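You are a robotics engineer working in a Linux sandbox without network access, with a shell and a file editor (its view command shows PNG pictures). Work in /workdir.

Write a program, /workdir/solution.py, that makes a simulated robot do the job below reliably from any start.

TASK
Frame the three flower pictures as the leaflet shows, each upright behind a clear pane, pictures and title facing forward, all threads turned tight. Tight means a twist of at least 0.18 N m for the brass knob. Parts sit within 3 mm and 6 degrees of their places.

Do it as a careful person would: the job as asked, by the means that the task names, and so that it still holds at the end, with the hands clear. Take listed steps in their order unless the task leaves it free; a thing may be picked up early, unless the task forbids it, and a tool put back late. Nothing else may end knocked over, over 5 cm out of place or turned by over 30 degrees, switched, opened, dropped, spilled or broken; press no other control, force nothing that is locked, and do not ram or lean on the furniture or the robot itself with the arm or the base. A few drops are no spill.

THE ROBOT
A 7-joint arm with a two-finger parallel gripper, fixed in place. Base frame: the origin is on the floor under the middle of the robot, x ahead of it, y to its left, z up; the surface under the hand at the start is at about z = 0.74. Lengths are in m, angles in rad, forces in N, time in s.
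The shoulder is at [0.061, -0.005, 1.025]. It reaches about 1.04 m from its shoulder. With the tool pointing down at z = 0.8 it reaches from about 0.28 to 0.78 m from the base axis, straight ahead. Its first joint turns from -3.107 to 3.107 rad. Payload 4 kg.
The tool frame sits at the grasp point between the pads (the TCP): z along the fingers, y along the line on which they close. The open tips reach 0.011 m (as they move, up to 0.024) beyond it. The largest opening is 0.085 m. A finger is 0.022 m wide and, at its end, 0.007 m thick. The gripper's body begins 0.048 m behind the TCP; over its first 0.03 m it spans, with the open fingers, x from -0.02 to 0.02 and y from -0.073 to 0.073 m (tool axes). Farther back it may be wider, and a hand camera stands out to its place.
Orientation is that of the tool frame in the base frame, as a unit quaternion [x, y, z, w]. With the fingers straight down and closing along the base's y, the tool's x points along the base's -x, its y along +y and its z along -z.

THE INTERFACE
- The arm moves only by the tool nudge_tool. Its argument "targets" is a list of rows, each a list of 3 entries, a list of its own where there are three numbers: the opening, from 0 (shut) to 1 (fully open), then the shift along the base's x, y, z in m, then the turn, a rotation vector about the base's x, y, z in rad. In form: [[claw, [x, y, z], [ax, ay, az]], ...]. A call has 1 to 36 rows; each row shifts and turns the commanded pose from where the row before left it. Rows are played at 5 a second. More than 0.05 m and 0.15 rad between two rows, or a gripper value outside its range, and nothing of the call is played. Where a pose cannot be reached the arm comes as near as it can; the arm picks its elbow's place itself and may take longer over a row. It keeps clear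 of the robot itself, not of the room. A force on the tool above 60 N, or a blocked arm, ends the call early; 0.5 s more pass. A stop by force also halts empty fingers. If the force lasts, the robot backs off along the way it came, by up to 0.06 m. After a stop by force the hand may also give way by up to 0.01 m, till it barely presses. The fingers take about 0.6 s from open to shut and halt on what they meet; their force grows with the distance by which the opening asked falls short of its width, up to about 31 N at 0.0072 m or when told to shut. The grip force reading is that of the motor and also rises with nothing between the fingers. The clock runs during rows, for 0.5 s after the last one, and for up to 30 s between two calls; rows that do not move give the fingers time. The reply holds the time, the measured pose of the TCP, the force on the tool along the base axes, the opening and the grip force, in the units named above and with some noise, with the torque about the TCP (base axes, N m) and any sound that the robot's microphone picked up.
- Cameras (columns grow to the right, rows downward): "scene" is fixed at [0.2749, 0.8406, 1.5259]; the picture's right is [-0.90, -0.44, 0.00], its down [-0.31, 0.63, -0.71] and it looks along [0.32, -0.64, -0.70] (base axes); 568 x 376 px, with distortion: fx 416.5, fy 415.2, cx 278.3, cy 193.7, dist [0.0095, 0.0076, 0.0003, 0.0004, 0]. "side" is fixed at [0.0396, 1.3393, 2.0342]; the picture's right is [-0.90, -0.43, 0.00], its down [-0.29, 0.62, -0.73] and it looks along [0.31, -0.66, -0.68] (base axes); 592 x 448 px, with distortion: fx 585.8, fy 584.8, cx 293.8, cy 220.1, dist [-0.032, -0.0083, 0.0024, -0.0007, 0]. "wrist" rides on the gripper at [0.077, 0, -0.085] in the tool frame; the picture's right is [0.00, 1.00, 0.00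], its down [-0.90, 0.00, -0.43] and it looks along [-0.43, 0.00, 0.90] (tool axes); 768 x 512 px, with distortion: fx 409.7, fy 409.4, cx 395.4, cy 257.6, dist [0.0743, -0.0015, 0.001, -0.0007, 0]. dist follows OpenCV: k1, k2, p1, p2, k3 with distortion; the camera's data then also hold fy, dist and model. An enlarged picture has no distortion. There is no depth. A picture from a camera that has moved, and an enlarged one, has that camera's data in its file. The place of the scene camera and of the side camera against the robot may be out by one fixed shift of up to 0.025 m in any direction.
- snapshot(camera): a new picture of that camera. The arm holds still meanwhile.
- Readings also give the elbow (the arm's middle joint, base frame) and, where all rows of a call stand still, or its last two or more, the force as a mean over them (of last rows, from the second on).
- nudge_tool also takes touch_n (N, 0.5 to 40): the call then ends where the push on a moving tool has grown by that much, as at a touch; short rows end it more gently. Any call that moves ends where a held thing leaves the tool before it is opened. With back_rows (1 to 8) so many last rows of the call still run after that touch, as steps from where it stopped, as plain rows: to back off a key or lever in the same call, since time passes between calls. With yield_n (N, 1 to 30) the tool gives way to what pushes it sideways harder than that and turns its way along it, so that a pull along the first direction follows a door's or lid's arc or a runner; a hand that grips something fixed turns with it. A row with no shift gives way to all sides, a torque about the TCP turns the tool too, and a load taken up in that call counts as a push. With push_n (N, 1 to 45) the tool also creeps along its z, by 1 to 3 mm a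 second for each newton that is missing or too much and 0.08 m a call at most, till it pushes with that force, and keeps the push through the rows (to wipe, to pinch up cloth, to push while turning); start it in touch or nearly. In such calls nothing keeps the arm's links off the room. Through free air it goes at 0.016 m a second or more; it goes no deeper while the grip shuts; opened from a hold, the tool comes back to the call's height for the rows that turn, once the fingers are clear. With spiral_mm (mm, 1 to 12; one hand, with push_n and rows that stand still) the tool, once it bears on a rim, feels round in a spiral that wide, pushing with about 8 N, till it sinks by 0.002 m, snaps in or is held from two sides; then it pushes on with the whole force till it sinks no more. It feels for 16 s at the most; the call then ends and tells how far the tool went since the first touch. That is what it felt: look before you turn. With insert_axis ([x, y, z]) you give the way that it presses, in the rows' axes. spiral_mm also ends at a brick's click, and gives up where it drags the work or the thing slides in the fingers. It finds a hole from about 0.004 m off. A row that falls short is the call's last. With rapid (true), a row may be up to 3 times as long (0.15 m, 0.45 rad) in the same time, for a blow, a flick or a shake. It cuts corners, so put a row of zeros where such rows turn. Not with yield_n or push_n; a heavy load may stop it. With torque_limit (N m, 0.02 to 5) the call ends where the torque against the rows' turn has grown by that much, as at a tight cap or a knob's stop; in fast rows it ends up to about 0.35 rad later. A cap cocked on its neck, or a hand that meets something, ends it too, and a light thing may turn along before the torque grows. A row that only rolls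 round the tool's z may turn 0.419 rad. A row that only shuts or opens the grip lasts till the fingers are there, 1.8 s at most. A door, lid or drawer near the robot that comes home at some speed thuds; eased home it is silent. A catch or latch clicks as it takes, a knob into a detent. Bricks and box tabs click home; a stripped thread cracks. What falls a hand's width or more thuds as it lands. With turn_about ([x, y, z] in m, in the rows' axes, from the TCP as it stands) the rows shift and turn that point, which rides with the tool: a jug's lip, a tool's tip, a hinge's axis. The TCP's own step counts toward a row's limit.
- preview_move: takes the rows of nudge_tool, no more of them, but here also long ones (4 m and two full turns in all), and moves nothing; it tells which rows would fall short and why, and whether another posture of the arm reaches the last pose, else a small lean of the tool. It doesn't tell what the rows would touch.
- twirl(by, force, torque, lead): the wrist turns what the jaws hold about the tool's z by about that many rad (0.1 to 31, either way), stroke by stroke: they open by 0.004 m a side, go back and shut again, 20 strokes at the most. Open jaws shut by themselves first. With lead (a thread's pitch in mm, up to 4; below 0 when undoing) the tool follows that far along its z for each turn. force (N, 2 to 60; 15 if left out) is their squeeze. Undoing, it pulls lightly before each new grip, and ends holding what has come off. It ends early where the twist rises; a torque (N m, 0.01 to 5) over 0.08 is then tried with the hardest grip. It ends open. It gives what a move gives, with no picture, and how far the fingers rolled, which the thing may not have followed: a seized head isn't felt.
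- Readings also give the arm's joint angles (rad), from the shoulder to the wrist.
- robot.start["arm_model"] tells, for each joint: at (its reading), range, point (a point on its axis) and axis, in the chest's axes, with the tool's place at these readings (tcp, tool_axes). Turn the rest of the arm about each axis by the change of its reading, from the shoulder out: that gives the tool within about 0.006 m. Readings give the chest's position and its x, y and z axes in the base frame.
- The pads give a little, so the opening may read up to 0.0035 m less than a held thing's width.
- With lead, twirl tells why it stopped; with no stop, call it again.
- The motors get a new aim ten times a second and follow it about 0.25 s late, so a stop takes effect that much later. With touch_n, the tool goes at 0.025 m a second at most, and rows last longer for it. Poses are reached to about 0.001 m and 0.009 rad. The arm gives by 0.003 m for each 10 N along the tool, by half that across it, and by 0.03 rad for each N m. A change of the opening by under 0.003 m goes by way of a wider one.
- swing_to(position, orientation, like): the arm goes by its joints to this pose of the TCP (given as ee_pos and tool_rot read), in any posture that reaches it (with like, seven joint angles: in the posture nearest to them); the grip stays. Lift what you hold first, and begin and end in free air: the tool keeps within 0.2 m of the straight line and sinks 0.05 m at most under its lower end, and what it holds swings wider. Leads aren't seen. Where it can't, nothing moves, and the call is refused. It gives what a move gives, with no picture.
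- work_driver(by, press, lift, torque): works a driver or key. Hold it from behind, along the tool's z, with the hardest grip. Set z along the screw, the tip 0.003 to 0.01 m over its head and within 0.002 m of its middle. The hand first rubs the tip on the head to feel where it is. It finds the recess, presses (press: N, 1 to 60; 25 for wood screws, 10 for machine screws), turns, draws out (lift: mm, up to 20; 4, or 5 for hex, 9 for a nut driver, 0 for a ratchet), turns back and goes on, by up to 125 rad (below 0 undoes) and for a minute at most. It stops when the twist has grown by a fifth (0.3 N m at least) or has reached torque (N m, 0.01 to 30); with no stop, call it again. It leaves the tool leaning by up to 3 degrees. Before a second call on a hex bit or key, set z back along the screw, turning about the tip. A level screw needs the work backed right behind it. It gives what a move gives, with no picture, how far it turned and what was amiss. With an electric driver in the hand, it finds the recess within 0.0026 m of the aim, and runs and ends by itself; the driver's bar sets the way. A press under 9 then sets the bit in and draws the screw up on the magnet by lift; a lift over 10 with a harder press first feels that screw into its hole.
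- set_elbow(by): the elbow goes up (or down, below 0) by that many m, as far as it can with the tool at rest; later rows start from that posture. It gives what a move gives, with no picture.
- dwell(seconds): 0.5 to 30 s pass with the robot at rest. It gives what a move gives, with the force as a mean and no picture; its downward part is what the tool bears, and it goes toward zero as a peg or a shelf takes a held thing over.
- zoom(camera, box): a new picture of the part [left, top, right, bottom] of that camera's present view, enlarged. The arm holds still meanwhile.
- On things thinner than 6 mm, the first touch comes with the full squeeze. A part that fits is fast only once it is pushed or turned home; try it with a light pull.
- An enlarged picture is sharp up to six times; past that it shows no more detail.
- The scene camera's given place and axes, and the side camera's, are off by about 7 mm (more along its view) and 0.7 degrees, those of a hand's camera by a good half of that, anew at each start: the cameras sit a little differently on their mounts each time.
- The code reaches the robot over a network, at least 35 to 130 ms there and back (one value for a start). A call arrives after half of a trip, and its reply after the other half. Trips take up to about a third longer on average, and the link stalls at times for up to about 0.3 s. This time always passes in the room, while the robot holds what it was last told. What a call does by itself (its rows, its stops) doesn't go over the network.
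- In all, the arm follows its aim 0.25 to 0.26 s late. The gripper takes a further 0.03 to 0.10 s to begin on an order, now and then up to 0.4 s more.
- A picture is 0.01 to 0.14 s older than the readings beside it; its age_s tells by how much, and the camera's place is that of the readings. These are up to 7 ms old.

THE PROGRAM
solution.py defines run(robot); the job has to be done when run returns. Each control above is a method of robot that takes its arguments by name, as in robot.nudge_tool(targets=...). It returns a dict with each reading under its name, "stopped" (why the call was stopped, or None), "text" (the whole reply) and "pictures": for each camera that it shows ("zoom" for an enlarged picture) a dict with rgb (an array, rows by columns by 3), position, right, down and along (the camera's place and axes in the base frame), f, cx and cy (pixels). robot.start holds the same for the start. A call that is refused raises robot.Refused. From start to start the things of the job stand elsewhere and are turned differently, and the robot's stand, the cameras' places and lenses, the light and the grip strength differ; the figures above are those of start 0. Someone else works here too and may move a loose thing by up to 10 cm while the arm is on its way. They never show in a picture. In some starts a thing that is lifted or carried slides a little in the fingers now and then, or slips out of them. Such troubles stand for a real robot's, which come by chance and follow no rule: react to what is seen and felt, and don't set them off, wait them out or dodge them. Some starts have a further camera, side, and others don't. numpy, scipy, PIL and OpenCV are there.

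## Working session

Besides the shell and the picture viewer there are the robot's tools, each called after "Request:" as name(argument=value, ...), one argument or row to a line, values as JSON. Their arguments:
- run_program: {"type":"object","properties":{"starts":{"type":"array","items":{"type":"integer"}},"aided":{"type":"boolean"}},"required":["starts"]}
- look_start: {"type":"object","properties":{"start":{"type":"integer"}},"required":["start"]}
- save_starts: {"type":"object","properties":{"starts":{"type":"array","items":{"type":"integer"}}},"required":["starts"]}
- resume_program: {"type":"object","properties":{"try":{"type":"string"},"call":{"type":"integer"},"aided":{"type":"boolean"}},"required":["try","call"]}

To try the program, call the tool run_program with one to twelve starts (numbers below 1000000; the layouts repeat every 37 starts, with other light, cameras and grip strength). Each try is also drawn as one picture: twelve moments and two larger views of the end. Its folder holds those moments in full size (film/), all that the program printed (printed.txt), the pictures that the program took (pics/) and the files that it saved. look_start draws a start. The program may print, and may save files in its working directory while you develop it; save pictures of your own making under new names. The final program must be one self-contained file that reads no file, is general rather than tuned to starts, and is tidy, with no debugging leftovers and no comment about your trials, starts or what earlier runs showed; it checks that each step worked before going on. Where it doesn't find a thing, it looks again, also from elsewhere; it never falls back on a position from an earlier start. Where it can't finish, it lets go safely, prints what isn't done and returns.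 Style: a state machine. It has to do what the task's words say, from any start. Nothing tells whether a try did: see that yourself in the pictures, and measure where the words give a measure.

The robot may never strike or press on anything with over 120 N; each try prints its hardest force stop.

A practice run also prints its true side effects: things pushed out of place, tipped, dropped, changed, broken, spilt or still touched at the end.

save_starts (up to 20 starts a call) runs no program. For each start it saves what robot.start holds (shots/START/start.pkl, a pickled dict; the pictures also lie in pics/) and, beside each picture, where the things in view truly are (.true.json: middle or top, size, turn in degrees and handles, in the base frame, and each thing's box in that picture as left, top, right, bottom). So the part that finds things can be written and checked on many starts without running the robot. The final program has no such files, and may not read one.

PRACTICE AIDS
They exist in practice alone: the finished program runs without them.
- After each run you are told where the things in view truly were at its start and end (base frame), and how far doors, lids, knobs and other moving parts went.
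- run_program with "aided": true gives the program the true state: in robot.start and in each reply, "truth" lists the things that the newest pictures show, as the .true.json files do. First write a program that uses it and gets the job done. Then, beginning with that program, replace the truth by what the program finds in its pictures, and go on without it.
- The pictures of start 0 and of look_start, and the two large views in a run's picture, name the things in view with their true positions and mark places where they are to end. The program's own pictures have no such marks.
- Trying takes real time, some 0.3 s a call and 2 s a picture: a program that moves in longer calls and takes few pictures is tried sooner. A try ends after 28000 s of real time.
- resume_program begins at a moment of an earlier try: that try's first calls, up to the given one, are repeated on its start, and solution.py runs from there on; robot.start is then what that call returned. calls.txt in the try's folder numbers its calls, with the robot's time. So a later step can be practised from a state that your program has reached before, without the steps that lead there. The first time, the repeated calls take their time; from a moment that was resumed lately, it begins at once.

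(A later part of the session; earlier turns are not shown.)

Request:
run_program(
  starts=[0,1,3,4,6,7,8,9,10,19],
  aided=true,
)

```text
start 0: the program ran to its end; ended at 1078 s after 563 calls; force stops 0; side effects: none; picture: runs/019_start0/film.png
truly, at the start (base frame, m): grooved post middle [0.512, 0.07, 0.766], turned -90.0 degrees; grooved post middle [0.512, 0.015, 0.766], turned -90.0 degrees; grooved post middle [0.512, -0.04, 0.766], turned -90.0 degrees; grooved post middle [0.512, -0.095, 0.766], turned -90.0 degrees; fern picture middle [0.595, 0.615, 0.808], turned -90.0 degrees; acrylic pane middle [0.625, -0.015, 0.808], turned -90.0 degrees; rose picture middle [0.485, 0.545, 0.808], turned -90.0 degrees; acrylic pane middle [0.68, -0.015, 0.808], turned -90.0 degrees; poppy picture middle [0.705, 0.535, 0.808], turned -90.0 degrees; acrylic pane middle [0.735, -0.015, 0.808], turned -90.0 degrees; top rail middle [0.56, 0.275, 0.759], turned -90.0 degrees; title plate middle [0.485, 0.375, 0.763], turned -90.0 degrees; brass knob middle [0.423, 0.187, 0.755], turned -68.0 degrees; brass knob middle [0.784, 0.13, 0.755], turned -32.0 degrees
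truly, at the end (base frame, m): grooved post middle [0.665, 0.419, 0.829], turned -88.0 degrees; grooved post middle [0.665, 0.227, 0.829], turned -90.0 degrees; grooved post middle [0.665, 0.323, 0.829], turned -89.0 degrees; grooved post middle [0.665, 0.131, 0.829], turned -91.0 degrees; fern picture middle [0.671, 0.371, 0.828], turned -90.0 degrees; acrylic pane middle [0.659, 0.18, 0.828], turned -90.0 degrees; rose picture middle [0.671, 0.275, 0.828], turned -90.0 degrees; acrylic pane middle [0.658, 0.371, 0.828], turned -91.0 degrees; poppy picture middle [0.671, 0.179, 0.828], turned -90.0 degrees; acrylic pane middle [0.658, 0.275, 0.828], turned -90.0 degrees; top rail middle [0.665, 0.274, 0.893], turned -90.0 degrees; title plate middle [0.627, 0.276, 0.783], turned -90.0 degrees; brass knob middle [0.665, 0.419, 0.915], turned -54.0 degrees; brass knob middle [0.665, 0.131, 0.915], turned 38.0 degrees; frame foot middle [0.657, 0.275, 0.831], turned -90.0 degrees; framing board middle [0.605, 0.275, 0.753], turned -90.0 degrees
The frame is built. Not seen in place at the end: rose picture, poppy picture.

start 1: the program ran to its end; ended at 980 s after 461 calls; force stops 0; side effects: none; picture: runs/019_start1/film.png
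truly, at the start (base frame, m): grooved post middle [0.305, -0.207, 0.766], turned -135.0 degrees; grooved post middle [0.267, -0.245, 0.766], turned -135.0 degrees; grooved post middle [0.228, -0.284, 0.766], turned -135.0 degrees; grooved post middle [0.189, -0.323, 0.766], turned -135.0 degrees; fern picture middle [0.75, 0.12, 0.808], turned -135.0 degrees; acrylic pane middle [0.325, -0.347, 0.808], turned -135.0 degrees; rose picture middle [0.622, 0.148, 0.808], turned -135.0 degrees; acrylic pane middle [0.364, -0.385, 0.808], turned -135.0 degrees; poppy picture middle [0.771, -0.014, 0.808], turned -135.0 degrees; acrylic pane middle [0.403, -0.424, 0.808], turned -135.0 degrees; top rail middle [0.655, -0.219, 0.759], turned -123.0 degrees; title plate middle [0.502, 0.028, 0.763], turned -135.0 degrees; brass knob middle [0.172, -0.202, 0.755], turned 154.0 degrees; brass knob middle [0.346, -0.176, 0.767], turned -9.0 degrees; frame foot middle [0.553, -0.164, 0.831], turned -135.0 degrees; framing board middle [0.516, -0.127, 0.753], turned -135.0 degrees
truly, at the end (base frame, m): grooved post middle [0.661, -0.068, 0.829], turned -135.0 degrees; grooved post middle [0.593, -0.136, 0.829], turned -133.0 degrees; grooved post middle [0.457, -0.272, 0.829], turned -135.0 degrees; grooved post middle [0.525, -0.203, 0.829], turned -135.0 degrees; fern picture middle [0.631, -0.106, 0.828], turned -135.0 degrees; acrylic pane middle [0.328, -0.349, 0.808], turned -135.0 degrees; rose picture middle [0.563, -0.174, 0.828], turned -135.0 degrees; acrylic pane middle [0.622, -0.097, 0.828], turned -135.0 degrees; poppy picture middle [0.496, -0.243, 0.828], turned -135.0 degrees; acrylic pane middle [0.554, -0.165, 0.828], turned -135.0 degrees; top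 rail middle [0.655, -0.219, 0.759], turned -123.0 degrees; title plate middle [0.502, 0.028, 0.763], turned -135.0 degrees; brass knob middle [0.172, -0.202, 0.755], turned 154.0 degrees; brass knob middle [0.424, -0.122, 0.767], turned -33.0 degrees; framing leaflet middle [0.826, -0.304, 0.873], turned -131.0 degrees; frame foot middle [0.553, -0.164, 0.831], turned -135.0 degrees
Stopped: not found: pane. Not done: pane, top rail, knob, knob, title plate

start 3: the program ran to its end; ended at 1064 s after 555 calls; force stops 0; side effects: none; picture: runs/019_start3/film.png
truly, at the start (base frame, m): grooved post middle [0.512, 0.07, 0.766], turned -90.0 degrees; grooved post middle [0.512, 0.015, 0.766], turned -90.0 degrees; grooved post middle [0.512, -0.04, 0.766], turned -90.0 degrees; grooved post middle [0.512, -0.095, 0.766], turned -90.0 degrees; fern picture middle [0.595, 0.615, 0.808], turned -90.0 degrees; acrylic pane middle [0.625, -0.015, 0.808], turned -90.0 degrees; rose picture middle [0.485, 0.545, 0.808], turned -90.0 degrees; acrylic pane middle [0.68, -0.015, 0.808], turned -90.0 degrees; poppy picture middle [0.705, 0.535, 0.808], turned -90.0 degrees; acrylic pane middle [0.735, -0.015, 0.808], turned -90.0 degrees; top rail middle [0.56, 0.275, 0.759], turned -90.0 degrees; title plate middle [0.485, 0.375, 0.763], turned -90.0 degrees; brass knob middle [0.585, 0.494, 0.767], turned 114.0 degrees; brass knob middle [0.424, -0.088, 0.755], turned 115.0 degrees; framing board middle [0.605, 0.275, 0.753], turned -90.0 degrees; frame foot middle [0.657, 0.275, 0.831], turned -90.0 degrees
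truly, at the end (base frame, m): grooved post middle [0.665, 0.42, 0.829], turned -89.0 degrees; grooved post middle [0.666, 0.227, 0.829], turned -89.0 degrees; grooved post middle [0.665, 0.131, 0.829], turned 90.0 degrees; grooved post middle [0.665, 0.323, 0.829], turned -92.0 degrees; fern picture middle [0.672, 0.372, 0.828], turned -90.0 degrees; acrylic pane middle [0.658, 0.275, 0.828], turned -90.0 degrees; rose picture middle [0.672, 0.276, 0.828], turned -90.0 degrees; acrylic pane middle [0.659, 0.372, 0.828], turned -90.0 degrees; poppy picture middle [0.672, 0.18, 0.828], turned -90.0 degrees; acrylic pane middle [0.659, 0.179, 0.828], turned -90.0 degrees; top rail middle [0.666, 0.275, 0.893], turned -90.0 degrees; title plate middle [0.628, 0.274, 0.783], turned -90.0 degrees; brass knob middle [0.665, 0.419, 0.915], turned 7.0 degrees; brass knob middle [0.665, 0.131, 0.915], turned 5.0 degrees; frame foot middle [0.657, 0.275, 0.831], turned -90.0 degrees; framing board middle [0.605, 0.275, 0.753], turned -90.0 degrees
The frame is built. Not seen in place at the end: rose picture, poppy picture.

start 4: the program ran to its end; ended at 1130 s after 634 calls; force stops 0; side effects: none; picture: runs/019_start4/film.png
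truly, at the start (base frame, m): grooved post middle [0.462, 0.12, 0.766], turned -90.0 degrees; grooved post middle [0.462, 0.065, 0.766], turned -90.0 degrees; grooved post middle [0.462, 0.01, 0.766], turned -90.0 degrees; grooved post middle [0.462, -0.045, 0.766], turned -90.0 degrees; fern picture middle [0.545, 0.665, 0.808], turned -90.0 degrees; acrylic pane middle [0.575, 0.035, 0.808], turned -90.0 degrees; rose picture middle [0.435, 0.595, 0.808], turned -90.0 degrees; acrylic pane middle [0.63, 0.035, 0.808], turned -90.0 degrees; poppy picture middle [0.655, 0.585, 0.808], turned -90.0 degrees; acrylic pane middle [0.685, 0.035, 0.808], turned -90.0 degrees; top rail middle [0.493, 0.468, 0.759], turned -94.0 degrees; title plate middle [0.435, 0.425, 0.763], turned -90.0 degrees; brass knob middle [0.508, 0.198, 0.767], turned -135.0 degrees; brass knob middle [0.707, 0.303, 0.767], turned -150.0 degrees
truly, at the end (base frame, m): grooved post middle [0.602, 0.454, 0.829], turned -87.0 degrees; grooved post middle [0.605, 0.357, 0.829], turned -89.0 degrees; grooved post middle [0.607, 0.262, 0.829], turned -90.0 degrees; grooved post middle [0.61, 0.166, 0.829], turned 92.0 degrees; fern picture middle [0.61, 0.406, 0.828], turned -88.0 degrees; acrylic pane middle [0.598, 0.405, 0.828], turned -88.0 degrees; rose picture middle [0.613, 0.31, 0.828], turned -89.0 degrees; acrylic pane middle [0.602, 0.214, 0.828], turned -88.0 degrees; poppy picture middle [0.615, 0.214, 0.828], turned -88.0 degrees; acrylic pane middle [0.6, 0.309, 0.828], turned -88.0 degrees; top rail middle [0.606, 0.309, 0.893], turned -88.0 degrees; title plate middle [0.435, 0.424, 0.763], turned -90.0 degrees; brass knob middle [0.602, 0.453, 0.915], turned -173.0 degrees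; brass knob middle [0.707, 0.302, 0.767], turned -150.0 degrees; frame foot middle [0.598, 0.309, 0.831], turned -88.0 degrees; framing board middle [0.555, 0.324, 0.753], turned -90.0 degrees
Stopped: not found: knob. Not done: knob, knob, title plate

start 6: the program ran to its end; ended at 690 s after 300 calls; force stops 0; side effects: none; picture: runs/019_start6/film.png
truly, at the start (base frame, m): grooved post middle [0.412, 0.07, 0.766], turned -90.0 degrees; grooved post middle [0.412, 0.015, 0.766], turned -90.0 degrees; grooved post middle [0.412, -0.04, 0.766], turned -90.0 degrees; grooved post middle [0.412, -0.095, 0.766], turned -90.0 degrees; fern picture middle [0.495, 0.615, 0.808], turned -90.0 degrees; acrylic pane middle [0.525, -0.015, 0.808], turned -90.0 degrees; rose picture middle [0.385, 0.545, 0.808], turned -90.0 degrees; acrylic pane middle [0.58, -0.015, 0.808], turned -90.0 degrees; poppy picture middle [0.605, 0.535, 0.808], turned -90.0 degrees; acrylic pane middle [0.635, -0.015, 0.808], turned -90.0 degrees; top rail middle [0.46, 0.275, 0.759], turned -90.0 degrees; title plate middle [0.385, 0.375, 0.763], turned -90.0 degrees; brass knob middle [0.689, 0.092, 0.755], turned 20.0 degrees; brass knob middle [0.312, 0.284, 0.755], turned -66.0 degrees; framing board middle [0.505, 0.275, 0.753], turned -90.0 degrees; frame foot middle [0.557, 0.275, 0.831], turned -90.0 degrees
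truly, at the end (base frame, m): grooved post middle [0.565, 0.323, 0.829], turned -90.0 degrees; grooved post middle [0.565, 0.227, 0.829], turned -90.0 degrees; grooved post middle [0.565, 0.131, 0.829], turned -90.0 degrees; grooved post middle [0.564, 0.42, 0.829], turned -90.0 degrees; fern picture middle [0.487, 0.677, 0.76], turned -80.0 degrees; acrylic pane middle [0.525, -0.015, 0.808], turned -90.0 degrees; rose picture middle [0.385, 0.545, 0.808], turned -90.0 degrees; acrylic pane middle [0.58, -0.015, 0.808], turned -90.0 degrees; poppy picture middle [0.605, 0.535, 0.808], turned -90.0 degrees; acrylic pane middle [0.635, -0.015, 0.808], turned -90.0 degrees; top rail middle [0.46, 0.275, 0.759], turned -90.0 degrees; title plate middle [0.385, 0.375, 0.763], turned -90.0 degrees; brass knob middle [0.689, 0.092, 0.755], turned 20.0 degrees; brass knob middle [0.312, 0.284, 0.755], turned -66.0 degrees; frame foot middle [0.557, 0.275, 0.831], turned -90.0 degrees; framing board middle [0.505, 0.275, 0.753], turned -90.0 degrees
Stopped: not found: fern picture. Not done: fern picture, rose picture, poppy picture, pane, pane, pane, top rail, knob, knob, title plate

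start 7: the program ran to its end; ended at 700 s after 344 calls; force stops 0; side effects: none; picture: runs/019_start7/film.png
truly, at the start (base frame, m): grooved post middle [0.462, 0.12, 0.766], turned -90.0 degrees; grooved post middle [0.462, 0.065, 0.766], turned -90.0 degrees; grooved post middle [0.462, 0.01, 0.766], turned -90.0 degrees; grooved post middle [0.462, -0.045, 0.766], turned -90.0 degrees; fern picture middle [0.545, 0.665, 0.808], turned -90.0 degrees; acrylic pane middle [0.575, 0.035, 0.808], turned -90.0 degrees; rose picture middle [0.435, 0.595, 0.808], turned -90.0 degrees; acrylic pane middle [0.63, 0.035, 0.808], turned -90.0 degrees; poppy picture middle [0.655, 0.585, 0.808], turned -90.0 degrees; acrylic pane middle [0.685, 0.035, 0.808], turned -90.0 degrees; top rail middle [0.689, 0.407, 0.759], turned -91.0 degrees; title plate middle [0.435, 0.425, 0.763], turned -90.0 degrees; brass knob middle [0.555, 0.539, 0.767], turned -120.0 degrees; brass knob middle [0.442, 0.491, 0.767], turned -33.0 degrees; framing board middle [0.555, 0.325, 0.753], turned -90.0 degrees; frame foot middle [0.607, 0.325, 0.831], turned -90.0 degrees
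truly, at the end (base frame, m): grooved post middle [0.615, 0.372, 0.829], turned -89.0 degrees; grooved post middle [0.615, 0.277, 0.829], turned -91.0 degrees; grooved post middle [0.615, 0.181, 0.829], turned -90.0 degrees; grooved post middle [0.615, 0.469, 0.829], turned -90.0 degrees; fern picture middle [0.622, 0.421, 0.828], turned -90.0 degrees; acrylic pane middle [0.575, 0.035, 0.808], turned -90.0 degrees; rose picture middle [0.622, 0.324, 0.828], turned -90.0 degrees; acrylic pane middle [0.63, 0.035, 0.808], turned -90.0 degrees; poppy picture middle [0.412, 0.618, 0.816], turned -88.0 degrees; acrylic pane middle [0.685, 0.035, 0.808], turned -90.0 degrees; top rail middle [0.492, 0.315, 0.759], turned -90.0 degrees; title plate middle [0.435, 0.425, 0.763], turned -90.0 degrees; brass knob middle [0.555, 0.539, 0.767], turned -121.0 degrees; brass knob middle [0.442, 0.491, 0.767], turned -33.0 degrees; framing board middle [0.555, 0.325, 0.753], turned -90.0 degrees; frame foot middle [0.607, 0.325, 0.831], turned -90.0 degrees
Stopped: not found: poppy picture. Not done: poppy picture, pane, pane, pane, top rail, knob, knob, title plate

start 8: the program ran to its end; ended at 1077 s after 587 calls; force stops 0; side effects: none; picture: runs/019_start8/film.png
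truly, at the start (base frame, m): grooved post middle [0.412, 0.07, 0.766], turned -90.0 degrees; grooved post middle [0.412, 0.015, 0.766], turned -90.0 degrees; grooved post middle [0.412, -0.04, 0.766], turned -90.0 degrees; grooved post middle [0.412, -0.095, 0.766], turned -90.0 degrees; fern picture middle [0.495, 0.615, 0.808], turned -90.0 degrees; acrylic pane middle [0.525, -0.015, 0.808], turned -90.0 degrees; rose picture middle [0.385, 0.545, 0.808], turned -90.0 degrees; acrylic pane middle [0.58, -0.015, 0.808], turned -90.0 degrees; poppy picture middle [0.605, 0.535, 0.808], turned -90.0 degrees; acrylic pane middle [0.635, -0.015, 0.808], turned -90.0 degrees; top rail middle [0.46, 0.275, 0.759], turned -90.0 degrees; title plate middle [0.385, 0.375, 0.763], turned -90.0 degrees; brass knob middle [0.384, 0.133, 0.767], turned 63.0 degrees; brass knob middle [0.552, 0.06, 0.767], turned 106.0 degrees; frame foot middle [0.557, 0.275, 0.831], turned -90.0 degrees; framing board middle [0.505, 0.275, 0.753], turned -90.0 degrees
truly, at the end (base frame, m): grooved post middle [0.566, 0.323, 0.829], turned -90.0 degrees; grooved post middle [0.565, 0.132, 0.829], turned -90.0 degrees; grooved post middle [0.565, 0.228, 0.829], turned -91.0 degrees; grooved post middle [0.566, 0.42, 0.829], turned -92.0 degrees; fern picture middle [0.572, 0.371, 0.828], turned -90.0 degrees; acrylic pane middle [0.559, 0.275, 0.828], turned -90.0 degrees; rose picture middle [0.572, 0.275, 0.828], turned -90.0 degrees; acrylic pane middle [0.559, 0.372, 0.828], turned -90.0 degrees; poppy picture middle [0.572, 0.179, 0.828], turned -90.0 degrees; acrylic pane middle [0.559, 0.179, 0.828], turned -90.0 degrees; top rail middle [0.566, 0.276, 0.893], turned -90.0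 degrees; title plate middle [0.528, 0.276, 0.783], turned -90.0 degrees; brass knob middle [0.566, 0.419, 0.915], turned 135.0 degrees; brass knob middle [0.565, 0.131, 0.915], turned 172.0 degrees; frame foot middle [0.557, 0.275, 0.831], turned -90.0 degrees; framing board middle [0.505, 0.275, 0.753], turned -90.0 degrees
The frame is built. Not seen in place at the end: poppy picture, rose picture.

start 9: the program ran to its end; ended at 1214 s after 672 calls; force stops 0; side effects: none; picture: runs/019_start9/film.png
truly, at the start (base frame, m): grooved post middle [0.462, 0.07, 0.766], turned -90.0 degrees; grooved post middle [0.462, 0.015, 0.766], turned -90.0 degrees; grooved post middle [0.462, -0.04, 0.766], turned -90.0 degrees; grooved post middle [0.462, -0.095, 0.766], turned -90.0 degrees; fern picture middle [0.545, 0.615, 0.808], turned -90.0 degrees; acrylic pane middle [0.575, -0.015, 0.808], turned -90.0 degrees; rose picture middle [0.435, 0.545, 0.808], turned -90.0 degrees; acrylic pane middle [0.63, -0.015, 0.808], turned -90.0 degrees; poppy picture middle [0.655, 0.535, 0.808], turned -90.0 degrees; acrylic pane middle [0.685, -0.015, 0.808], turned -90.0 degrees; top rail middle [0.51, 0.275, 0.759], turned -90.0 degrees; title plate middle [0.435, 0.375, 0.763], turned -90.0 degrees; brass knob middle [0.474, 0.509, 0.767], turned -101.0 degrees; brass knob middle [0.394, 0.494, 0.767], turned -27.0 degrees; framing board middle [0.555, 0.275, 0.753], turned -90.0 degrees; frame foot middle [0.607, 0.275, 0.831], turned -90.0 degrees
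truly, at the end (base frame, m): grooved post middle [0.616, 0.42, 0.829], turned -90.0 degrees; grooved post middle [0.615, 0.131, 0.829], turned 88.0 degrees; grooved post middle [0.616, 0.227, 0.829], turned -90.0 degrees; grooved post middle [0.616, 0.324, 0.829], turned -90.0 degrees; fern picture middle [0.622, 0.371, 0.828], turned -90.0 degrees; acrylic pane middle [0.609, 0.372, 0.828], turned -90.0 degrees; rose picture middle [0.622, 0.276, 0.828], turned -90.0 degrees; acrylic pane middle [0.609, 0.179, 0.828], turned -90.0 degrees; poppy picture middle [0.622, 0.179, 0.828], turned -90.0 degrees; acrylic pane middle [0.609, 0.275, 0.828], turned -90.0 degrees; top rail middle [0.615, 0.275, 0.893], turned -90.0 degrees; title plate middle [0.577, 0.275, 0.783], turned -90.0 degrees; brass knob middle [0.616, 0.419, 0.915], turned -144.0 degrees; brass knob middle [0.615, 0.131, 0.915], turned -95.0 degrees; frame foot middle [0.607, 0.275, 0.831], turned -90.0 degrees; framing board middle [0.555, 0.275, 0.753], turned -90.0 degrees
The frame is built. Not seen in place at the end: poppy picture, rose picture.

start 10: the program ran to its end; ended at 1255 s after 690 calls; force stops 0; side effects: none; picture: runs/019_start10/film.png
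truly, at the start (base frame, m): grooved post middle [0.412, 0.02, 0.766], turned -90.0 degrees; grooved post middle [0.412, -0.035, 0.766], turned -90.0 degrees; grooved post middle [0.412, -0.09, 0.766], turned -90.0 degrees; grooved post middle [0.412, -0.145, 0.766], turned -90.0 degrees; fern picture middle [0.495, 0.565, 0.808], turned -90.0 degrees; acrylic pane middle [0.525, -0.065, 0.808], turned -90.0 degrees; rose picture middle [0.385, 0.495, 0.808], turned -90.0 degrees; acrylic pane middle [0.58, -0.065, 0.808], turned -90.0 degrees; poppy picture middle [0.605, 0.485, 0.808], turned -90.0 degrees; acrylic pane middle [0.635, -0.065, 0.808], turned -90.0 degrees; top rail middle [0.449, 0.325, 0.759], turned 85.0 degrees; title plate middle [0.385, 0.325, 0.763], turned -90.0 degrees; brass knob middle [0.32, 0.239, 0.755], turned 39.0 degrees; brass knob middle [0.653, 0.185, 0.767], turned -6.0 degrees; framing board middle [0.505, 0.225, 0.753], turned -90.0 degrees; frame foot middle [0.557, 0.225, 0.831], turned -90.0 degrees
truly, at the end (base frame, m): grooved post middle [0.564, 0.177, 0.829], turned -91.0 degrees; grooved post middle [0.565, 0.274, 0.829], turned -89.0 degrees; grooved post middle [0.564, 0.081, 0.829], turned 91.0 degrees; grooved post middle [0.565, 0.369, 0.829], turned -91.0 degrees; fern picture middle [0.571, 0.322, 0.828], turned -90.0 degrees; acrylic pane middle [0.558, 0.226, 0.828], turned -90.0 degrees; rose picture middle [0.571, 0.226, 0.828], turned -90.0 degrees; acrylic pane middle [0.558, 0.322, 0.828], turned -90.0 degrees; poppy picture middle [0.571, 0.129, 0.828], turned -90.0 degrees; acrylic pane middle [0.557, 0.128, 0.828], turned -90.0 degrees; top rail middle [0.564, 0.226, 0.893], turned 90.0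 degrees; title plate middle [0.527, 0.225, 0.783], turned -91.0 degrees; brass knob middle [0.564, 0.081, 0.915], turned -1.0 degrees; brass knob middle [0.565, 0.369, 0.915], turned -83.0 degrees; frame foot middle [0.557, 0.225, 0.831], turned -90.0 degrees; framing board middle [0.505, 0.225, 0.753], turned -90.0 degrees
The frame is built. Not seen in place at the end: rose picture, poppy picture.

start 19: the program ran to its end; ended at 2012 s after 1224 calls; force stops 0; side effects: none; picture: runs/019_start19/film.png
truly, at the start (base frame, m): grooved post middle [0.412, 0.12, 0.766], turned -90.0 degrees; grooved post middle [0.412, 0.065, 0.766], turned -90.0 degrees; grooved post middle [0.412, 0.01, 0.766], turned -90.0 degrees; grooved post middle [0.412, -0.045, 0.766], turned -90.0 degrees; fern picture middle [0.495, 0.665, 0.808], turned -90.0 degrees; acrylic pane middle [0.525, 0.035, 0.808], turned -90.0 degrees; rose picture middle [0.385, 0.595, 0.808], turned -90.0 degrees; acrylic pane middle [0.58, 0.035, 0.808], turned -90.0 degrees; poppy picture middle [0.605, 0.585, 0.808], turned -90.0 degrees; acrylic pane middle [0.635, 0.035, 0.808], turned -90.0 degrees; top rail middle [0.316, 0.468, 0.747], turned -89.0 degrees; title plate middle [0.385, 0.425, 0.763], turned -90.0 degrees; brass knob middle [0.653, 0.257, 0.767], turned -30.0 degrees; brass knob middle [0.408, 0.199, 0.767], turned -53.0 degrees; framing board middle [0.505, 0.325, 0.753], turned -90.0 degrees
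truly, at the end (base frame, m): grooved post middle [0.563, 0.465, 0.829], turned -95.0 degrees; grooved post middle [0.553, 0.369, 0.829], turned -97.0 degrees; grooved post middle [0.543, 0.274, 0.829], turned -96.0 degrees; grooved post middle [0.533, 0.179, 0.829], turned -97.0 degrees; fern picture middle [0.565, 0.417, 0.828], turned -96.0 degrees; acrylic pane middle [0.541, 0.323, 0.828], turned -96.0 degrees; rose picture middle [0.554, 0.321, 0.828], turned -96.0 degrees; acrylic pane middle [0.552, 0.418, 0.828], turned -96.0 degrees; poppy picture middle [0.544, 0.226, 0.828], turned -96.0 degrees; acrylic pane middle [0.531, 0.228, 0.828], turned -96.0 degrees; top rail middle [0.548, 0.321, 0.893], turned -96.0 degrees; title plate middle [0.385, 0.425, 0.763], turned -90.0 degrees; brass knob middle [0.642, 0.138, 0.767], turned 37.0 degrees; brass knob middle [0.563, 0.465, 0.915], turned -166.0 degrees; frame foot middle [0.54, 0.322, 0.831], turned -96.0 degrees; framing board middle [0.505, 0.325, 0.753], turned -90.0 degrees
```

```bash
cd /workdir; for s in 0 1 3 4 6 7 8 9 10 19; do echo == $s; grep "SETB\|REFUS\|SOUND\|try_again\|spiral\|check foot\|TIME" runs/019_start$s/notes.txt | sed 's/the commanded pose is now the measured one//' | cut -c1-130 | head -24; done
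```

```text
== 0
#45 t119 REFUSED swing_to it found no way there; nothing moved
#46 t123 REFUSED swing_to it found no way there; nothing moved
#108 t243 SETBACK in verify the post is not where it was put
#118 t267 SETBACK in approach the post is not where it was
#128 t293 SETBACK in approach the post is not where it was
#221 t463 SETBACK in approach the poppy picture is not where it was
#225 t469 SETBACK in approach the poppy picture is not where it was
#330 t630 SETBACK in approach the top rail is not where it was
#546 t1042 SETBACK in verify the title plate is not where it was put
== 1
#58 t149 REFUSED swing_to it found no way there; nothing moved
#59 t153 REFUSED swing_to it found no way there; nothing moved
#101 t247 SETBACK in approach the post is not where it was
#113 t279 SETBACK in approach the post is not where it was
#124 t303 SETBACK in carry the arm was stopped in row 1: the held thing left the tool; 
#157 t364 check foot 0.925 [0.2 0.1 -0.0 | 0 0 -0]
#188 t415 REFUSED swing_to it found no way there; nothing moved
#188 t415 REFUSED swing_to it found no way there; nothing moved
#188 t415 REFUSED swing_to it found no way there; nothing moved
#188 t415 REFUSED swing_to it found no way there; nothing moved
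#210 t466 check foot 0.901 [-0.1 -0.1 0.0 | 0 -0 0]
#292 t598 SETBACK in approach the pane is not where it was
#374 t767 SETBACK in approach the pane is not where it was
== 3
#45 t114 REFUSED swing_to it found no way there; nothing moved
#46 t118 REFUSED swing_to it found no way there; nothing moved
#109 t235 SETBACK in verify the post is not where it was put
#119 t265 SETBACK in approach the post is not where it was
#156 t346 check foot 0.873 [0.2 -0.4 0.0 | -0 0 -0]
#203 t445 SETBACK in approach the rose picture is not where it was
#228 t481 SETBACK in approach the poppy picture is not where it was
#232 t484 SETBACK in approach the poppy picture is not where it was
#352 t675 spiral [0.5 1.  0.2] [5. 3. 3.] [-0.8, -0.3, 0.1] [-0.12, -0.03, 0.0] stopped in row 2: it sank and bears again, or is h
== 4
#54 t132 == try_again real 255
#75 t167 check foot 0.865 [-0.1 -0.1 0.0 | 0 0 2]
#86 t188 REFUSED swing_to it found no way there; nothing moved
#120 t257 SETBACK in verify the post is not where it was put
#130 t282 SETBACK in approach the post is not where it was
#141 t301 SETBACK in grasp the fingers missed the post
#154 t333 SETBACK in approach the post is not where it was
#308 t611 == try_again real 811
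#326 t636 check foot 0.775 [-0.2 -0.2 0.0 | -0 -0 -1]
#337 t654 REFUSED swing_to it found no way there; nothing moved
#545 t950 SETBACK in tighten the knob slipped out of the fingers
#558 t976 SETBACK in reach_for_knob the fingers missed the knob
== 6
#57 t176 REFUSED swing_to it found no way there; nothing moved
#58 t180 REFUSED swing_to it found no way there; nothing moved
#117 t297 SETBACK in verify the post is not where it was put
#120 t305 REFUSED swing_to it found no way there; nothing moved
#127 t333 check foot 0.895 [0.3 0.2 0.0 | -0 -0 -1]
#188 t455 check foot 0.899 [0.0 -0.1 0.0 | 0 0 1]
#220 t514 SETBACK in carry the arm was stopped in row 13: the held thing left the tool; 
== 7
#60 t142 SETBACK in carry the arm was stopped in row 6: the held thing left the tool; 
#99 t222 REFUSED swing_to it found no way there; nothing moved
#100 t226 REFUSED swing_to it found no way there; nothing moved
#152 t316 REFUSED swing_to it found no way there; nothing moved
#153 t320 REFUSED swing_to it found no way there; nothing moved
#175 t354 check foot 0.814 [0.2 -0.5 0.0 | 0 0 1]
#218 t430 SETBACK in approach the rose picture is not where it was
#241 t463 SETBACK in approach the poppy picture is not where it was
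#245 t466 SETBACK in approach the poppy picture is not where it was
#257 t489 SETBACK in carry the arm was stopped in row 36: the held thing left the tool; 
== 8
#43 t107 REFUSED swing_to it found no way there; nothing moved
#44 t111 REFUSED swing_to it found no way there; nothing moved
#80 t175 SETBACK in verify the post is not where it was put
#93 t216 SETBACK in approach the post is not where it was
#148 t336 check foot 0.893 [0.1 0.1 0.0 | 0 -0 0]
== 9
#58 t157 SOUND heard: thud
#59 t158 == try_again real 261
#60 t158 SETBACK in try_again the post slipped out of the fingers
#67 t169 check foot 0.772 [0.4 -0.2 0.0 | 0 0 -0]
#87 t221 REFUSED swing_to it found no way there; nothing moved
#113 t286 SETBACK in carry the arm was stopped in row 15: the held thing left the tool; 
#148 t369 check foot 0.866 [0.1 0.0 0.0 | -0 -0 0]
#461 t879 SETBACK in release the arm fell short
#569 t1081 check foot 0.633 [2.3 0.4 0.0 | -0 -0 13]
#585 t1106 == try_again real 1465
#592 t1115 == try_again real 1482
#599 t1123 == try_again real 1499
#606 t1131 == try_again real 1513
#613 t1139 == try_again real 1526
#614 t1140 SETBACK in try_again the title plate does not go in
#631 t1159 check foot 0.639 [-0.2 -0.0 0.0 | 0 0 -2]
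#647 t1180 == try_again real 1582
#663 t1198 check foot 0.868 [-1.3 -0.1 0.0 | 0 0 -12]
== 10
#51 t132 REFUSED swing_to it found no way there; nothing moved
#52 t136 REFUSED swing_to it found no way there; nothing moved
#65 t153 == try_again real 257
#74 t166 == try_again real 279
#83 t179 == try_again real 305
#92 t193 == try_again real 337
#111 t224 check foot 0.893 [-0.2 0.6 -0.0 | 0 -0 0]
#122 t245 SETBACK in carry the arm was stopped in row 13: the held thing left the tool; 
#141 t285 REFUSED swing_to it found no way there; nothing moved
#166 t340 REFUSED swing_to it found no way there; nothing moved
#166 t340 REFUSED swing_to it found no way there; nothing moved
#167 t342 REFUSED swing_to it found no way there; nothing moved
#169 t353 SETBACK in carry the arm was stopped in row 8: the held thing left the tool; 
#188 t392 REFUSED swing_to it found no way there; nothing moved
#188 t392 REFUSED swing_to it found no way there; nothing moved
#189 t395 REFUSED swing_to it found no way there; nothing moved
#212 t449 check foot 0.885 [0.3 -0.4 0.0 | 0 -0 1]
#245 t515 SETBACK in carry the arm was stopped in row 17: the held thing left the tool; 
#436 t847 spiral [-0.3  0.7  3.8] [52.  7.  9.] [0.1, -0.1, 2.0] [-0.16, -0.05, 0.01] stopped in row 2: it sank and bears again, o
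#547 t1048 == try_again real 1388
#561 t1067 == try_again real 1424
#656 t1221 check foot 0.830 [-1.0 0.1 0.0 | -0 0 -14]
== 19
#69 t176 REFUSED swing_to it found no way there; nothing moved
#69 t176 REFUSED swing_to it found no way there; nothing moved
#94 t229 REFUSED swing_to it found no way there; nothing moved
#95 t233 REFUSED swing_to it found no way there; nothing moved
#114 t275 SETBACK in approach the post is not where it was
#283 t557 SETBACK in grasp the fingers missed the top rail
#315 t616 check foot 0.634 [2.3 -0.4 -0.0 | 0 0 -14]
#331 t654 spiral [-2.1 -0.8 -0.3] [-47.   1.  14.] [0.2, 0.0, -0.7] [-0.03, -0.01, -0.04] stopped in row 2: it sank and bears agai
#342 t674 check foot 0.600 [0.8 0.3 -0.0 | -0 -0 17]
#358 t699 == try_again real 885
#371 t718 == try_again real 918
#375 t720 SETBACK in align the knob has slid too far in the fingers
#393 t746 check foot 0.637 [0.3 -0.1 -0.0 | -0 -0 2]
#409 t769 == try_again real 975
#421 t787 == try_again real 1004
#434 t805 == try_again real 1028
#446 t822 == try_again real 1049
#458 t839 == try_again real 1074
#459 t840 SETBACK in try_again the knob does not go in
#479 t868 check foot 0.623 [0.0 0.2 0.0 | 0 0 -0]
#494 t892 == try_again real 1143
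#616 t1104 SETBACK in release the arm fell short
#625 t1127 check foot 0.670 [-0.1 -2.1 0.0 | 0 0 -6]
#640 t1150 == try_again real 1606
```

View /workdir/runs/019_start0/film.png

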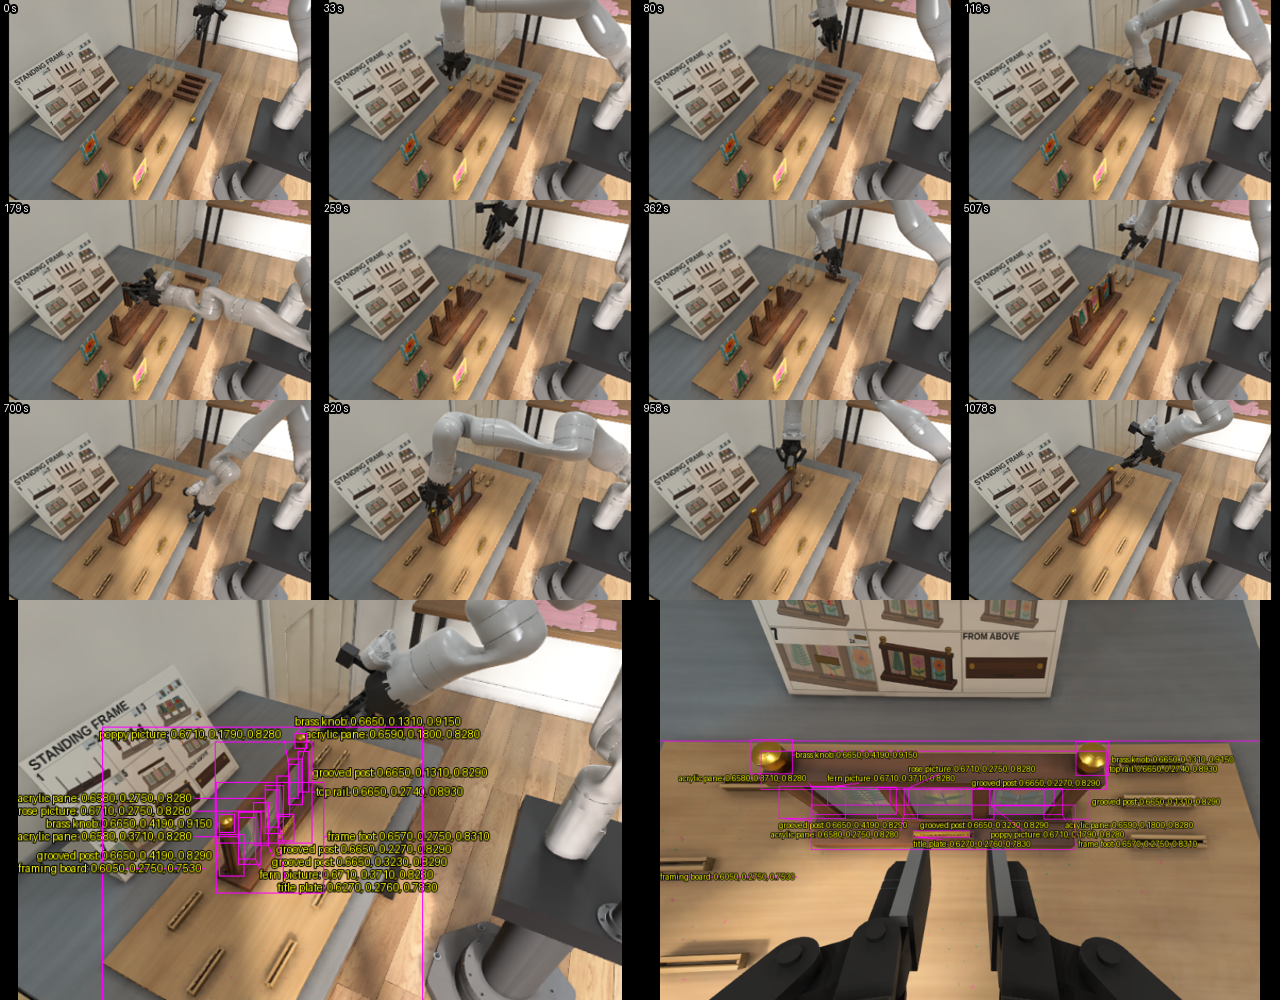

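```bash
cd /workdir; awk '{n=substr($1,2)+0} n>=385 && n<=560' runs/019_start4/notes.txt | sed 's/the commanded pose is now the measured one//' | cut -c1-230 | head -70
```

```text
#385 t755    down 4.185 4.189 3.280 [-0.232  0.546  0.24 ] [-1.5, 0.4, 0.3] [0.02, -0.01, -0.02] 0.027 8.600 None
#388 t762    back [-0.632  0.846  0.04 ] [-0.976  0.066 -0.082] 1.702
#390 t768    down 4.100 4.099 2.628 [ 0.122 -0.392 -0.066] [-1.9, 1.0, 0.0] [0.04, 0.0, 0.0] 0.027 8.600 None
#393 t774    back [-0.678  0.308 -0.266] [0.707 0.659 0.745] 1.665
#395 t780    down 4.063 4.068 1.980 [ 0.184 -1.645  0.953] [2.4, 1.4, 0.5] [0.03, -0.08, 0.01] 0.027 8.100 None
#398 t786    back [ 0.893 -0.46   1.553] [ 0.374 -0.439 -0.065] 1.679
#400 t792    down 4.079 4.078 1.331 [-0.061 -0.493  0.486] [0.7, -0.2, -0.2] [0.01, -0.08, -0.03] 0.028 8.200 None
#403 t798    back [-0.057 -0.499  0.386] [-0.143  0.761  0.059] 1.684
#405 t803    down 4.084 4.089 0.681 [ 0.181  0.328 -0.116] [1.1, -0.3, 0.3] [0.05, -0.05, -0.06] 0.027 8.700 None
#408 t809    back [ 0.228  0.333 -0.204] [-0.41  -0.733  0.099] 1.656
#410 t817    down 4.056 4.060 0.034 [-0.069 -0.321  0.865] [0.3, -0.2, 0.0] [-0.03, -0.02, 0.05] 0.027 8.200 None
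#413 t823    back [-0.069 -0.321  0.865] [ 0.071 -0.012  0.37 ] 1.670
#415 t825    down 4.070 0.130 0.014 [ 0.375 -0.442  0.868] [1.3, 0.4, -0.3] [0.04, 0.0, -0.05] 0.027 8.100 stopped in row 2: the torque grew by the amount asked; 
#415 t825 == tighten real 1078
#418 t830    back [ 0.179 -0.441  0.77 ] [-0.921  0.365 -0.229] 0.070
#435 t843    firm [0.062 0.095 0.067 0.054 0.139 0.108 0.136 0.138 0.117 0.111 0.106 0.127 0.169 0.19  0.223 0.193] [-0.478  0.108 -0.237] [0.5, -0.7, -0.5] [-0.06, -0.06, 0.19] 0.026
#435 t843 == tighten real 1110
#438 t846    back [-0.479  0.168 -0.038] [ 0.099 -0.225 -0.515] -0.194
#455 t861    firm [0.129 0.17  0.13  0.132 0.169 0.156 0.172 0.185 0.207 0.064 0.151 0.108 0.16  0.17  0.148 0.092] [0.261 0.304 0.987] [0.2, 4.3, 1.4] [0.16, 0.05, 0.11] 0.027
#455 t861 == tighten real 1147
#458 t866    back [0.296 0.166 1.001] [ 0.25   1.853 -0.424] -0.241
#475 t881    firm [0.153 0.163 0.126 0.115 0.082 0.101 0.07  0.136 0.142 0.118 0.137 0.123 0.119 0.116 0.176 0.127] [ 9.259  3.464 -0.144] [3.4, 11.0, 1.0] [0.25, -0.01, 0.18] 0.027
#475 t881 == tighten real 1183
#478 t887    back [8.025 3.822 0.456] [6.744 9.253 2.698] -0.243
#495 t902    firm [ 0.164  0.163  0.138  0.156  0.091 -0.022  0.147  0.095  0.147  0.121  0.155  0.158  0.087  0.171  0.217  0.213] [17.674 10.431  3.655] [3.6, 12.8, 2.8] [0.29, -0.02, 0.27] 0.027
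#495 t902 == tighten real 1222
#498 t905    back [16.97  10.39   4.162] [15.573 10.256  4.37 ] -0.536
#515 t921    firm [0.134 0.118 0.128 0.099 0.124 0.08  0.213 0.149 0.203 0.199 0.17  0.092 0.095 0.133 0.177 0.182] [25.141 13.321  5.124] [0.1, 9.5, 1.0] [0.21, 0.01, 0.21] 0.026
#515 t921 == tighten real 1252
#518 t926    back [25.035 13.284  5.13 ] [19.209 18.167  5.927] -0.229
#535 t939    firm [0.153 0.114 0.147 0.052 0.053 0.109 0.107 0.021 0.086 0.101 0.108 0.058 0.113 0.166 0.053 0.119] [28.53  18.543  5.623] [3.2, 10.7, 5.3] [0.23, -0.11, 0.16] 0.027
#535 t939 == tighten real 1280
#538 t943    back [27.495 18.202  6.127] [26.763 17.664  6.03 ] -0.534
#545 t950    firm [-0.011 -0.029 -0.021  0.042 -0.007  0.002] [32.883 19.354  7.758] [-3.1, 0.1, -0.2] [-0.02, 0.06, -0.01] 0.000
#545 t950 SETBACK in tighten the knob slipped out of the fingers
#545 t950 == recover real 1299
#546 t950 == choose real 1301
#546 t950 == reach_for_knob real 1301
#555 t970 at grasp False [-1.1 -0.5 -1.1 | 0 7 -3] [-0.5, 0.4, -1.4]
#556 t972 gripped 0.000 12.000 [4.9 -3.9 -4.1 | 5 21 -8] [1.7, 7.1, 2.8]
#558 t976 SETBACK in reach_for_knob the fingers missed the knob
#558 t976 == recover real 1332
#558 t976 == choose real 1332
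#558 t976 == search real 1332
#558 t976 not found: knob
```

```bash
cd /workdir; awk '{n=substr($1,2)+0} n>=270 && n<=400' runs/019_start19/notes.txt | sed 's/the commanded pose is now the measured one//' | cut -c1-200 | head -70
```

```text
#270 t538 lower 0.044 False [-0.2  0.1 43.8] [-0.  5. -2.] [-0.7, -0.6, 0.0] [0.04, -0.01, 0.03]
#273 t540 put 1.000 [0.4 0.0 -0.1 | 0 -4 2] foot 0.902 [0.1 0.1 -0.0 | -0 -0 1] 0.000
#273 t540 == choose real 727
#273 t540 plan  top rail [-0.249  0.143 -0.005] to [-0.202 -0.24   0.007] tilt -5 cost 3.122 fall 0.000 0.016
#276 t546 seen 1.000 [-0.1 -0.8 -0.1 | -0 -0 -1]
#280 t552 at grasp False [0.0 0.3 0.5 | -1 -2 -2] [0.5, 0.5, 0.4]
#281 t554 gripped 0.000 11.400 [0.4 0.4 -0.6 | -3 -0 -2] [-0.4, 1.4, 2.1]
#283 t557 SETBACK in grasp the fingers missed the top rail
#284 t557 == recover real 744
#285 t560 == choose real 746
#285 t560 == search real 746
#285 t560 not found: top rail
#291 t573 == search real 759
#291 t573 fronts []
#291 t573 found top rail 0.820 [-0.255  0.144 -0.005]
#291 t573 == choose real 761
#291 t573 plan  top rail [-0.255  0.144 -0.005] to [-0.202 -0.24   0.007] tilt -5 cost 2.882 fall 0.000 0.016
#294 t582 seen 0.980 [0.2 -0.6 -0.0 | -0 -0 0]
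#298 t588 at grasp False [0.7 0.3 0.9 | 2 2 4] [0.2, -0.3, -0.2]
#299 t589 gripped 0.032 20.800 [0.1 0.7 -0.4 | 2 2 5] [0.4, 0.2, 1.4]
#300 t591 == carry real 777
#303 t596 held 1 1.000 end [0.1 -0.1 -0.8 | -5 0 4] 0.032
#305 t598 over [-0.1  0.3  4.4] [-4. -4.  3.] [0.4, 0.2, -1.2] [0.06, -0.01, 0.04]
#306 t600 lower -0.003 True [0.6 0.4 0.2] [-4. -7.  3.] [-0.2, -0.2, 0.3] [0.04, 0.0, 0.0]
#309 t603 put 0.822 [0.4 -0.2 -1.6 | -4 -0 5] foot 0.000 [-0.0 0.0 -0.0 | -0 -0 -0] 0.000
#309 t603 == choose real 790
#309 t603 == check_foot real 790
#315 t616 check foot 0.634 [2.3 -0.4 -0.0 | 0 0 -14]
#315 t616 == choose real 801
#315 t616 plan  top rail [-0.202 -0.24   0.007] to [ 0.002 -0.     0.141] tilt 55 cost 0.400 fall 0.000 0.016
#318 t623 seen 0.834 [0.4 1.3 -0.0 | 0 -0 2]
#322 t629 at grasp False [0.3 0.5 -0.2 | 2 2 -1] [0.3, 0.2, -1.2]
#323 t631 gripped 0.032 20.600 [0.4 0.4 -0.3 | 2 2 -1] [0.3, 0.3, 0.9]
#324 t633 == carry real 814
#327 t641 held 1 0.836 end [0.1 0.3 -1.5 | 12 -0 0] 0.032
#329 t643 over [ 0.1  0.4 28.1] [-1. -4. -5.] [-0.3, 0.3, -1.8] [-0.01, 0.0, 0.0]
#329 t643 == work_in real 823
#330 t646 lower -0.003 True [ 0.3  0.  11.9] [ 1. -2. -6.] [0.4, 0.1, 1.0] [0.13, 0.01, -0.03]
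#331 t654 spiral [-2.1 -0.8 -0.3] [-47.   1.  14.] [0.2, 0.0, -0.7] [-0.03, -0.01, -0.04] stopped in row 2: it sank and bears again, or is held from two sides; 
#332 t655 lower -0.003 True [ 0.   0.3 -0.1] [-14.   1.   7.] [-0.5, 0.1, 1.0] [0.17, -0.03, 0.03]
#335 t658 put 0.911 [-1.9 0.2 -0.8 | 3 -1 7] foot 0.619 [-2.3 0.4 0.0 | -0 -0 7] 0.003
#335 t658 == choose real 847
#335 t658 == check_foot real 847
#342 t674 check foot 0.600 [0.8 0.3 -0.0 | -0 -0 17]
#342 t674 == choose real 859
#342 t674 plan  knob [-0.157 -0.126  0.015] to [0.003 0.144 0.163] tilt 10 cost 0.300 fall 0.000 0.016
#345 t678 seen 0.901 [-0.0 0.3 -0.0 | 0 0 -1]
#349 t684 at grasp False [-0.6 0.5 -0.4 | -1 -4 -1] [-0.4, 0.7, 0.1]
#350 t685 gripped 0.026 20.800 [-0.5 0.5 -0.5 | -1 -4 -1] [0.4, 0.3, -0.2]
#351 t687 == carry real 872
#354 t694 held 1 0.954 end [0.0 0.1 0.4 | 5 -3 -0] 0.026
#356 t696 over [ 0.7 -0.4 14.1] [ 5. -5.  3.] [0.5, 0.1, -0.8] [0.0, -0.01, -0.01]
#357 t697 over [-0.5  0.1 13.8] [ 5. -5.  3.] [0.3, -0.2, -0.9] [-0.01, 0.0, 0.0]
#358 t699 lower 0.000 True [-1.2  0.3  8.6] [ 4. -3.  3.] [-1.1, -0.9, 0.0] [0.0, 0.05, 0.01]
#358 t699 == try_again real 885
#360 t700 held 1 0.933 end [0.0 0.1 0.4 | 5 -3 0] 0.026
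#362 t702 held 2 0.933 end [0.0 0.1 0.3 | 5 -3 0] 0.026
#362 t702 held? 0.963 [0.2 0.3 1.2 | 4 -2 -0]
#364 t706 over [ 0.8  0.3 15.8] [ 5. -5.  3.] [0.3, 0.1, -0.7] [-0.02, -0.02, 0.02]
#365 t707 over [-0.2 -0.6 13.4] [ 5. -5.  3.] [1.0, -0.3, -0.7] [-0.04, 0.02, 0.03]
#366 t708 lower 0.000 True [-0.7  1.2  8.5] [ 7. -4.  3.] [-1.0, 0.3, 0.0] [-0.01, 0.05, -0.01]
#366 t708 == start_thread real 901
#368 t712    down 2.499 2.502 5.902 [ 1.689  1.289 -4.623] [-0.3, 0.4, 2.3] [-0.06, 0.0, 0.02] 0.026 5.400 None
#369 t714 pull False [0.1 -0.7 6.0 | 5 -0 6] [0.7, -0.4, -0.4]
#371 t718 == try_again real 918
#373 t719 held 1 0.520 end [0.0 0.1 1.0 | 8 -4 0] 0.026
#375 t720 held 2 0.602 end [-0.0 0.1 -0.1 | 2 -1 0] 0.026
#375 t720 held? 0.919 [2.7 4.8 2.5 | 215 -124 0]
#375 t720 SETBACK in align the knob has slid too far in the fingers
#376 t720 == recover real 928
```

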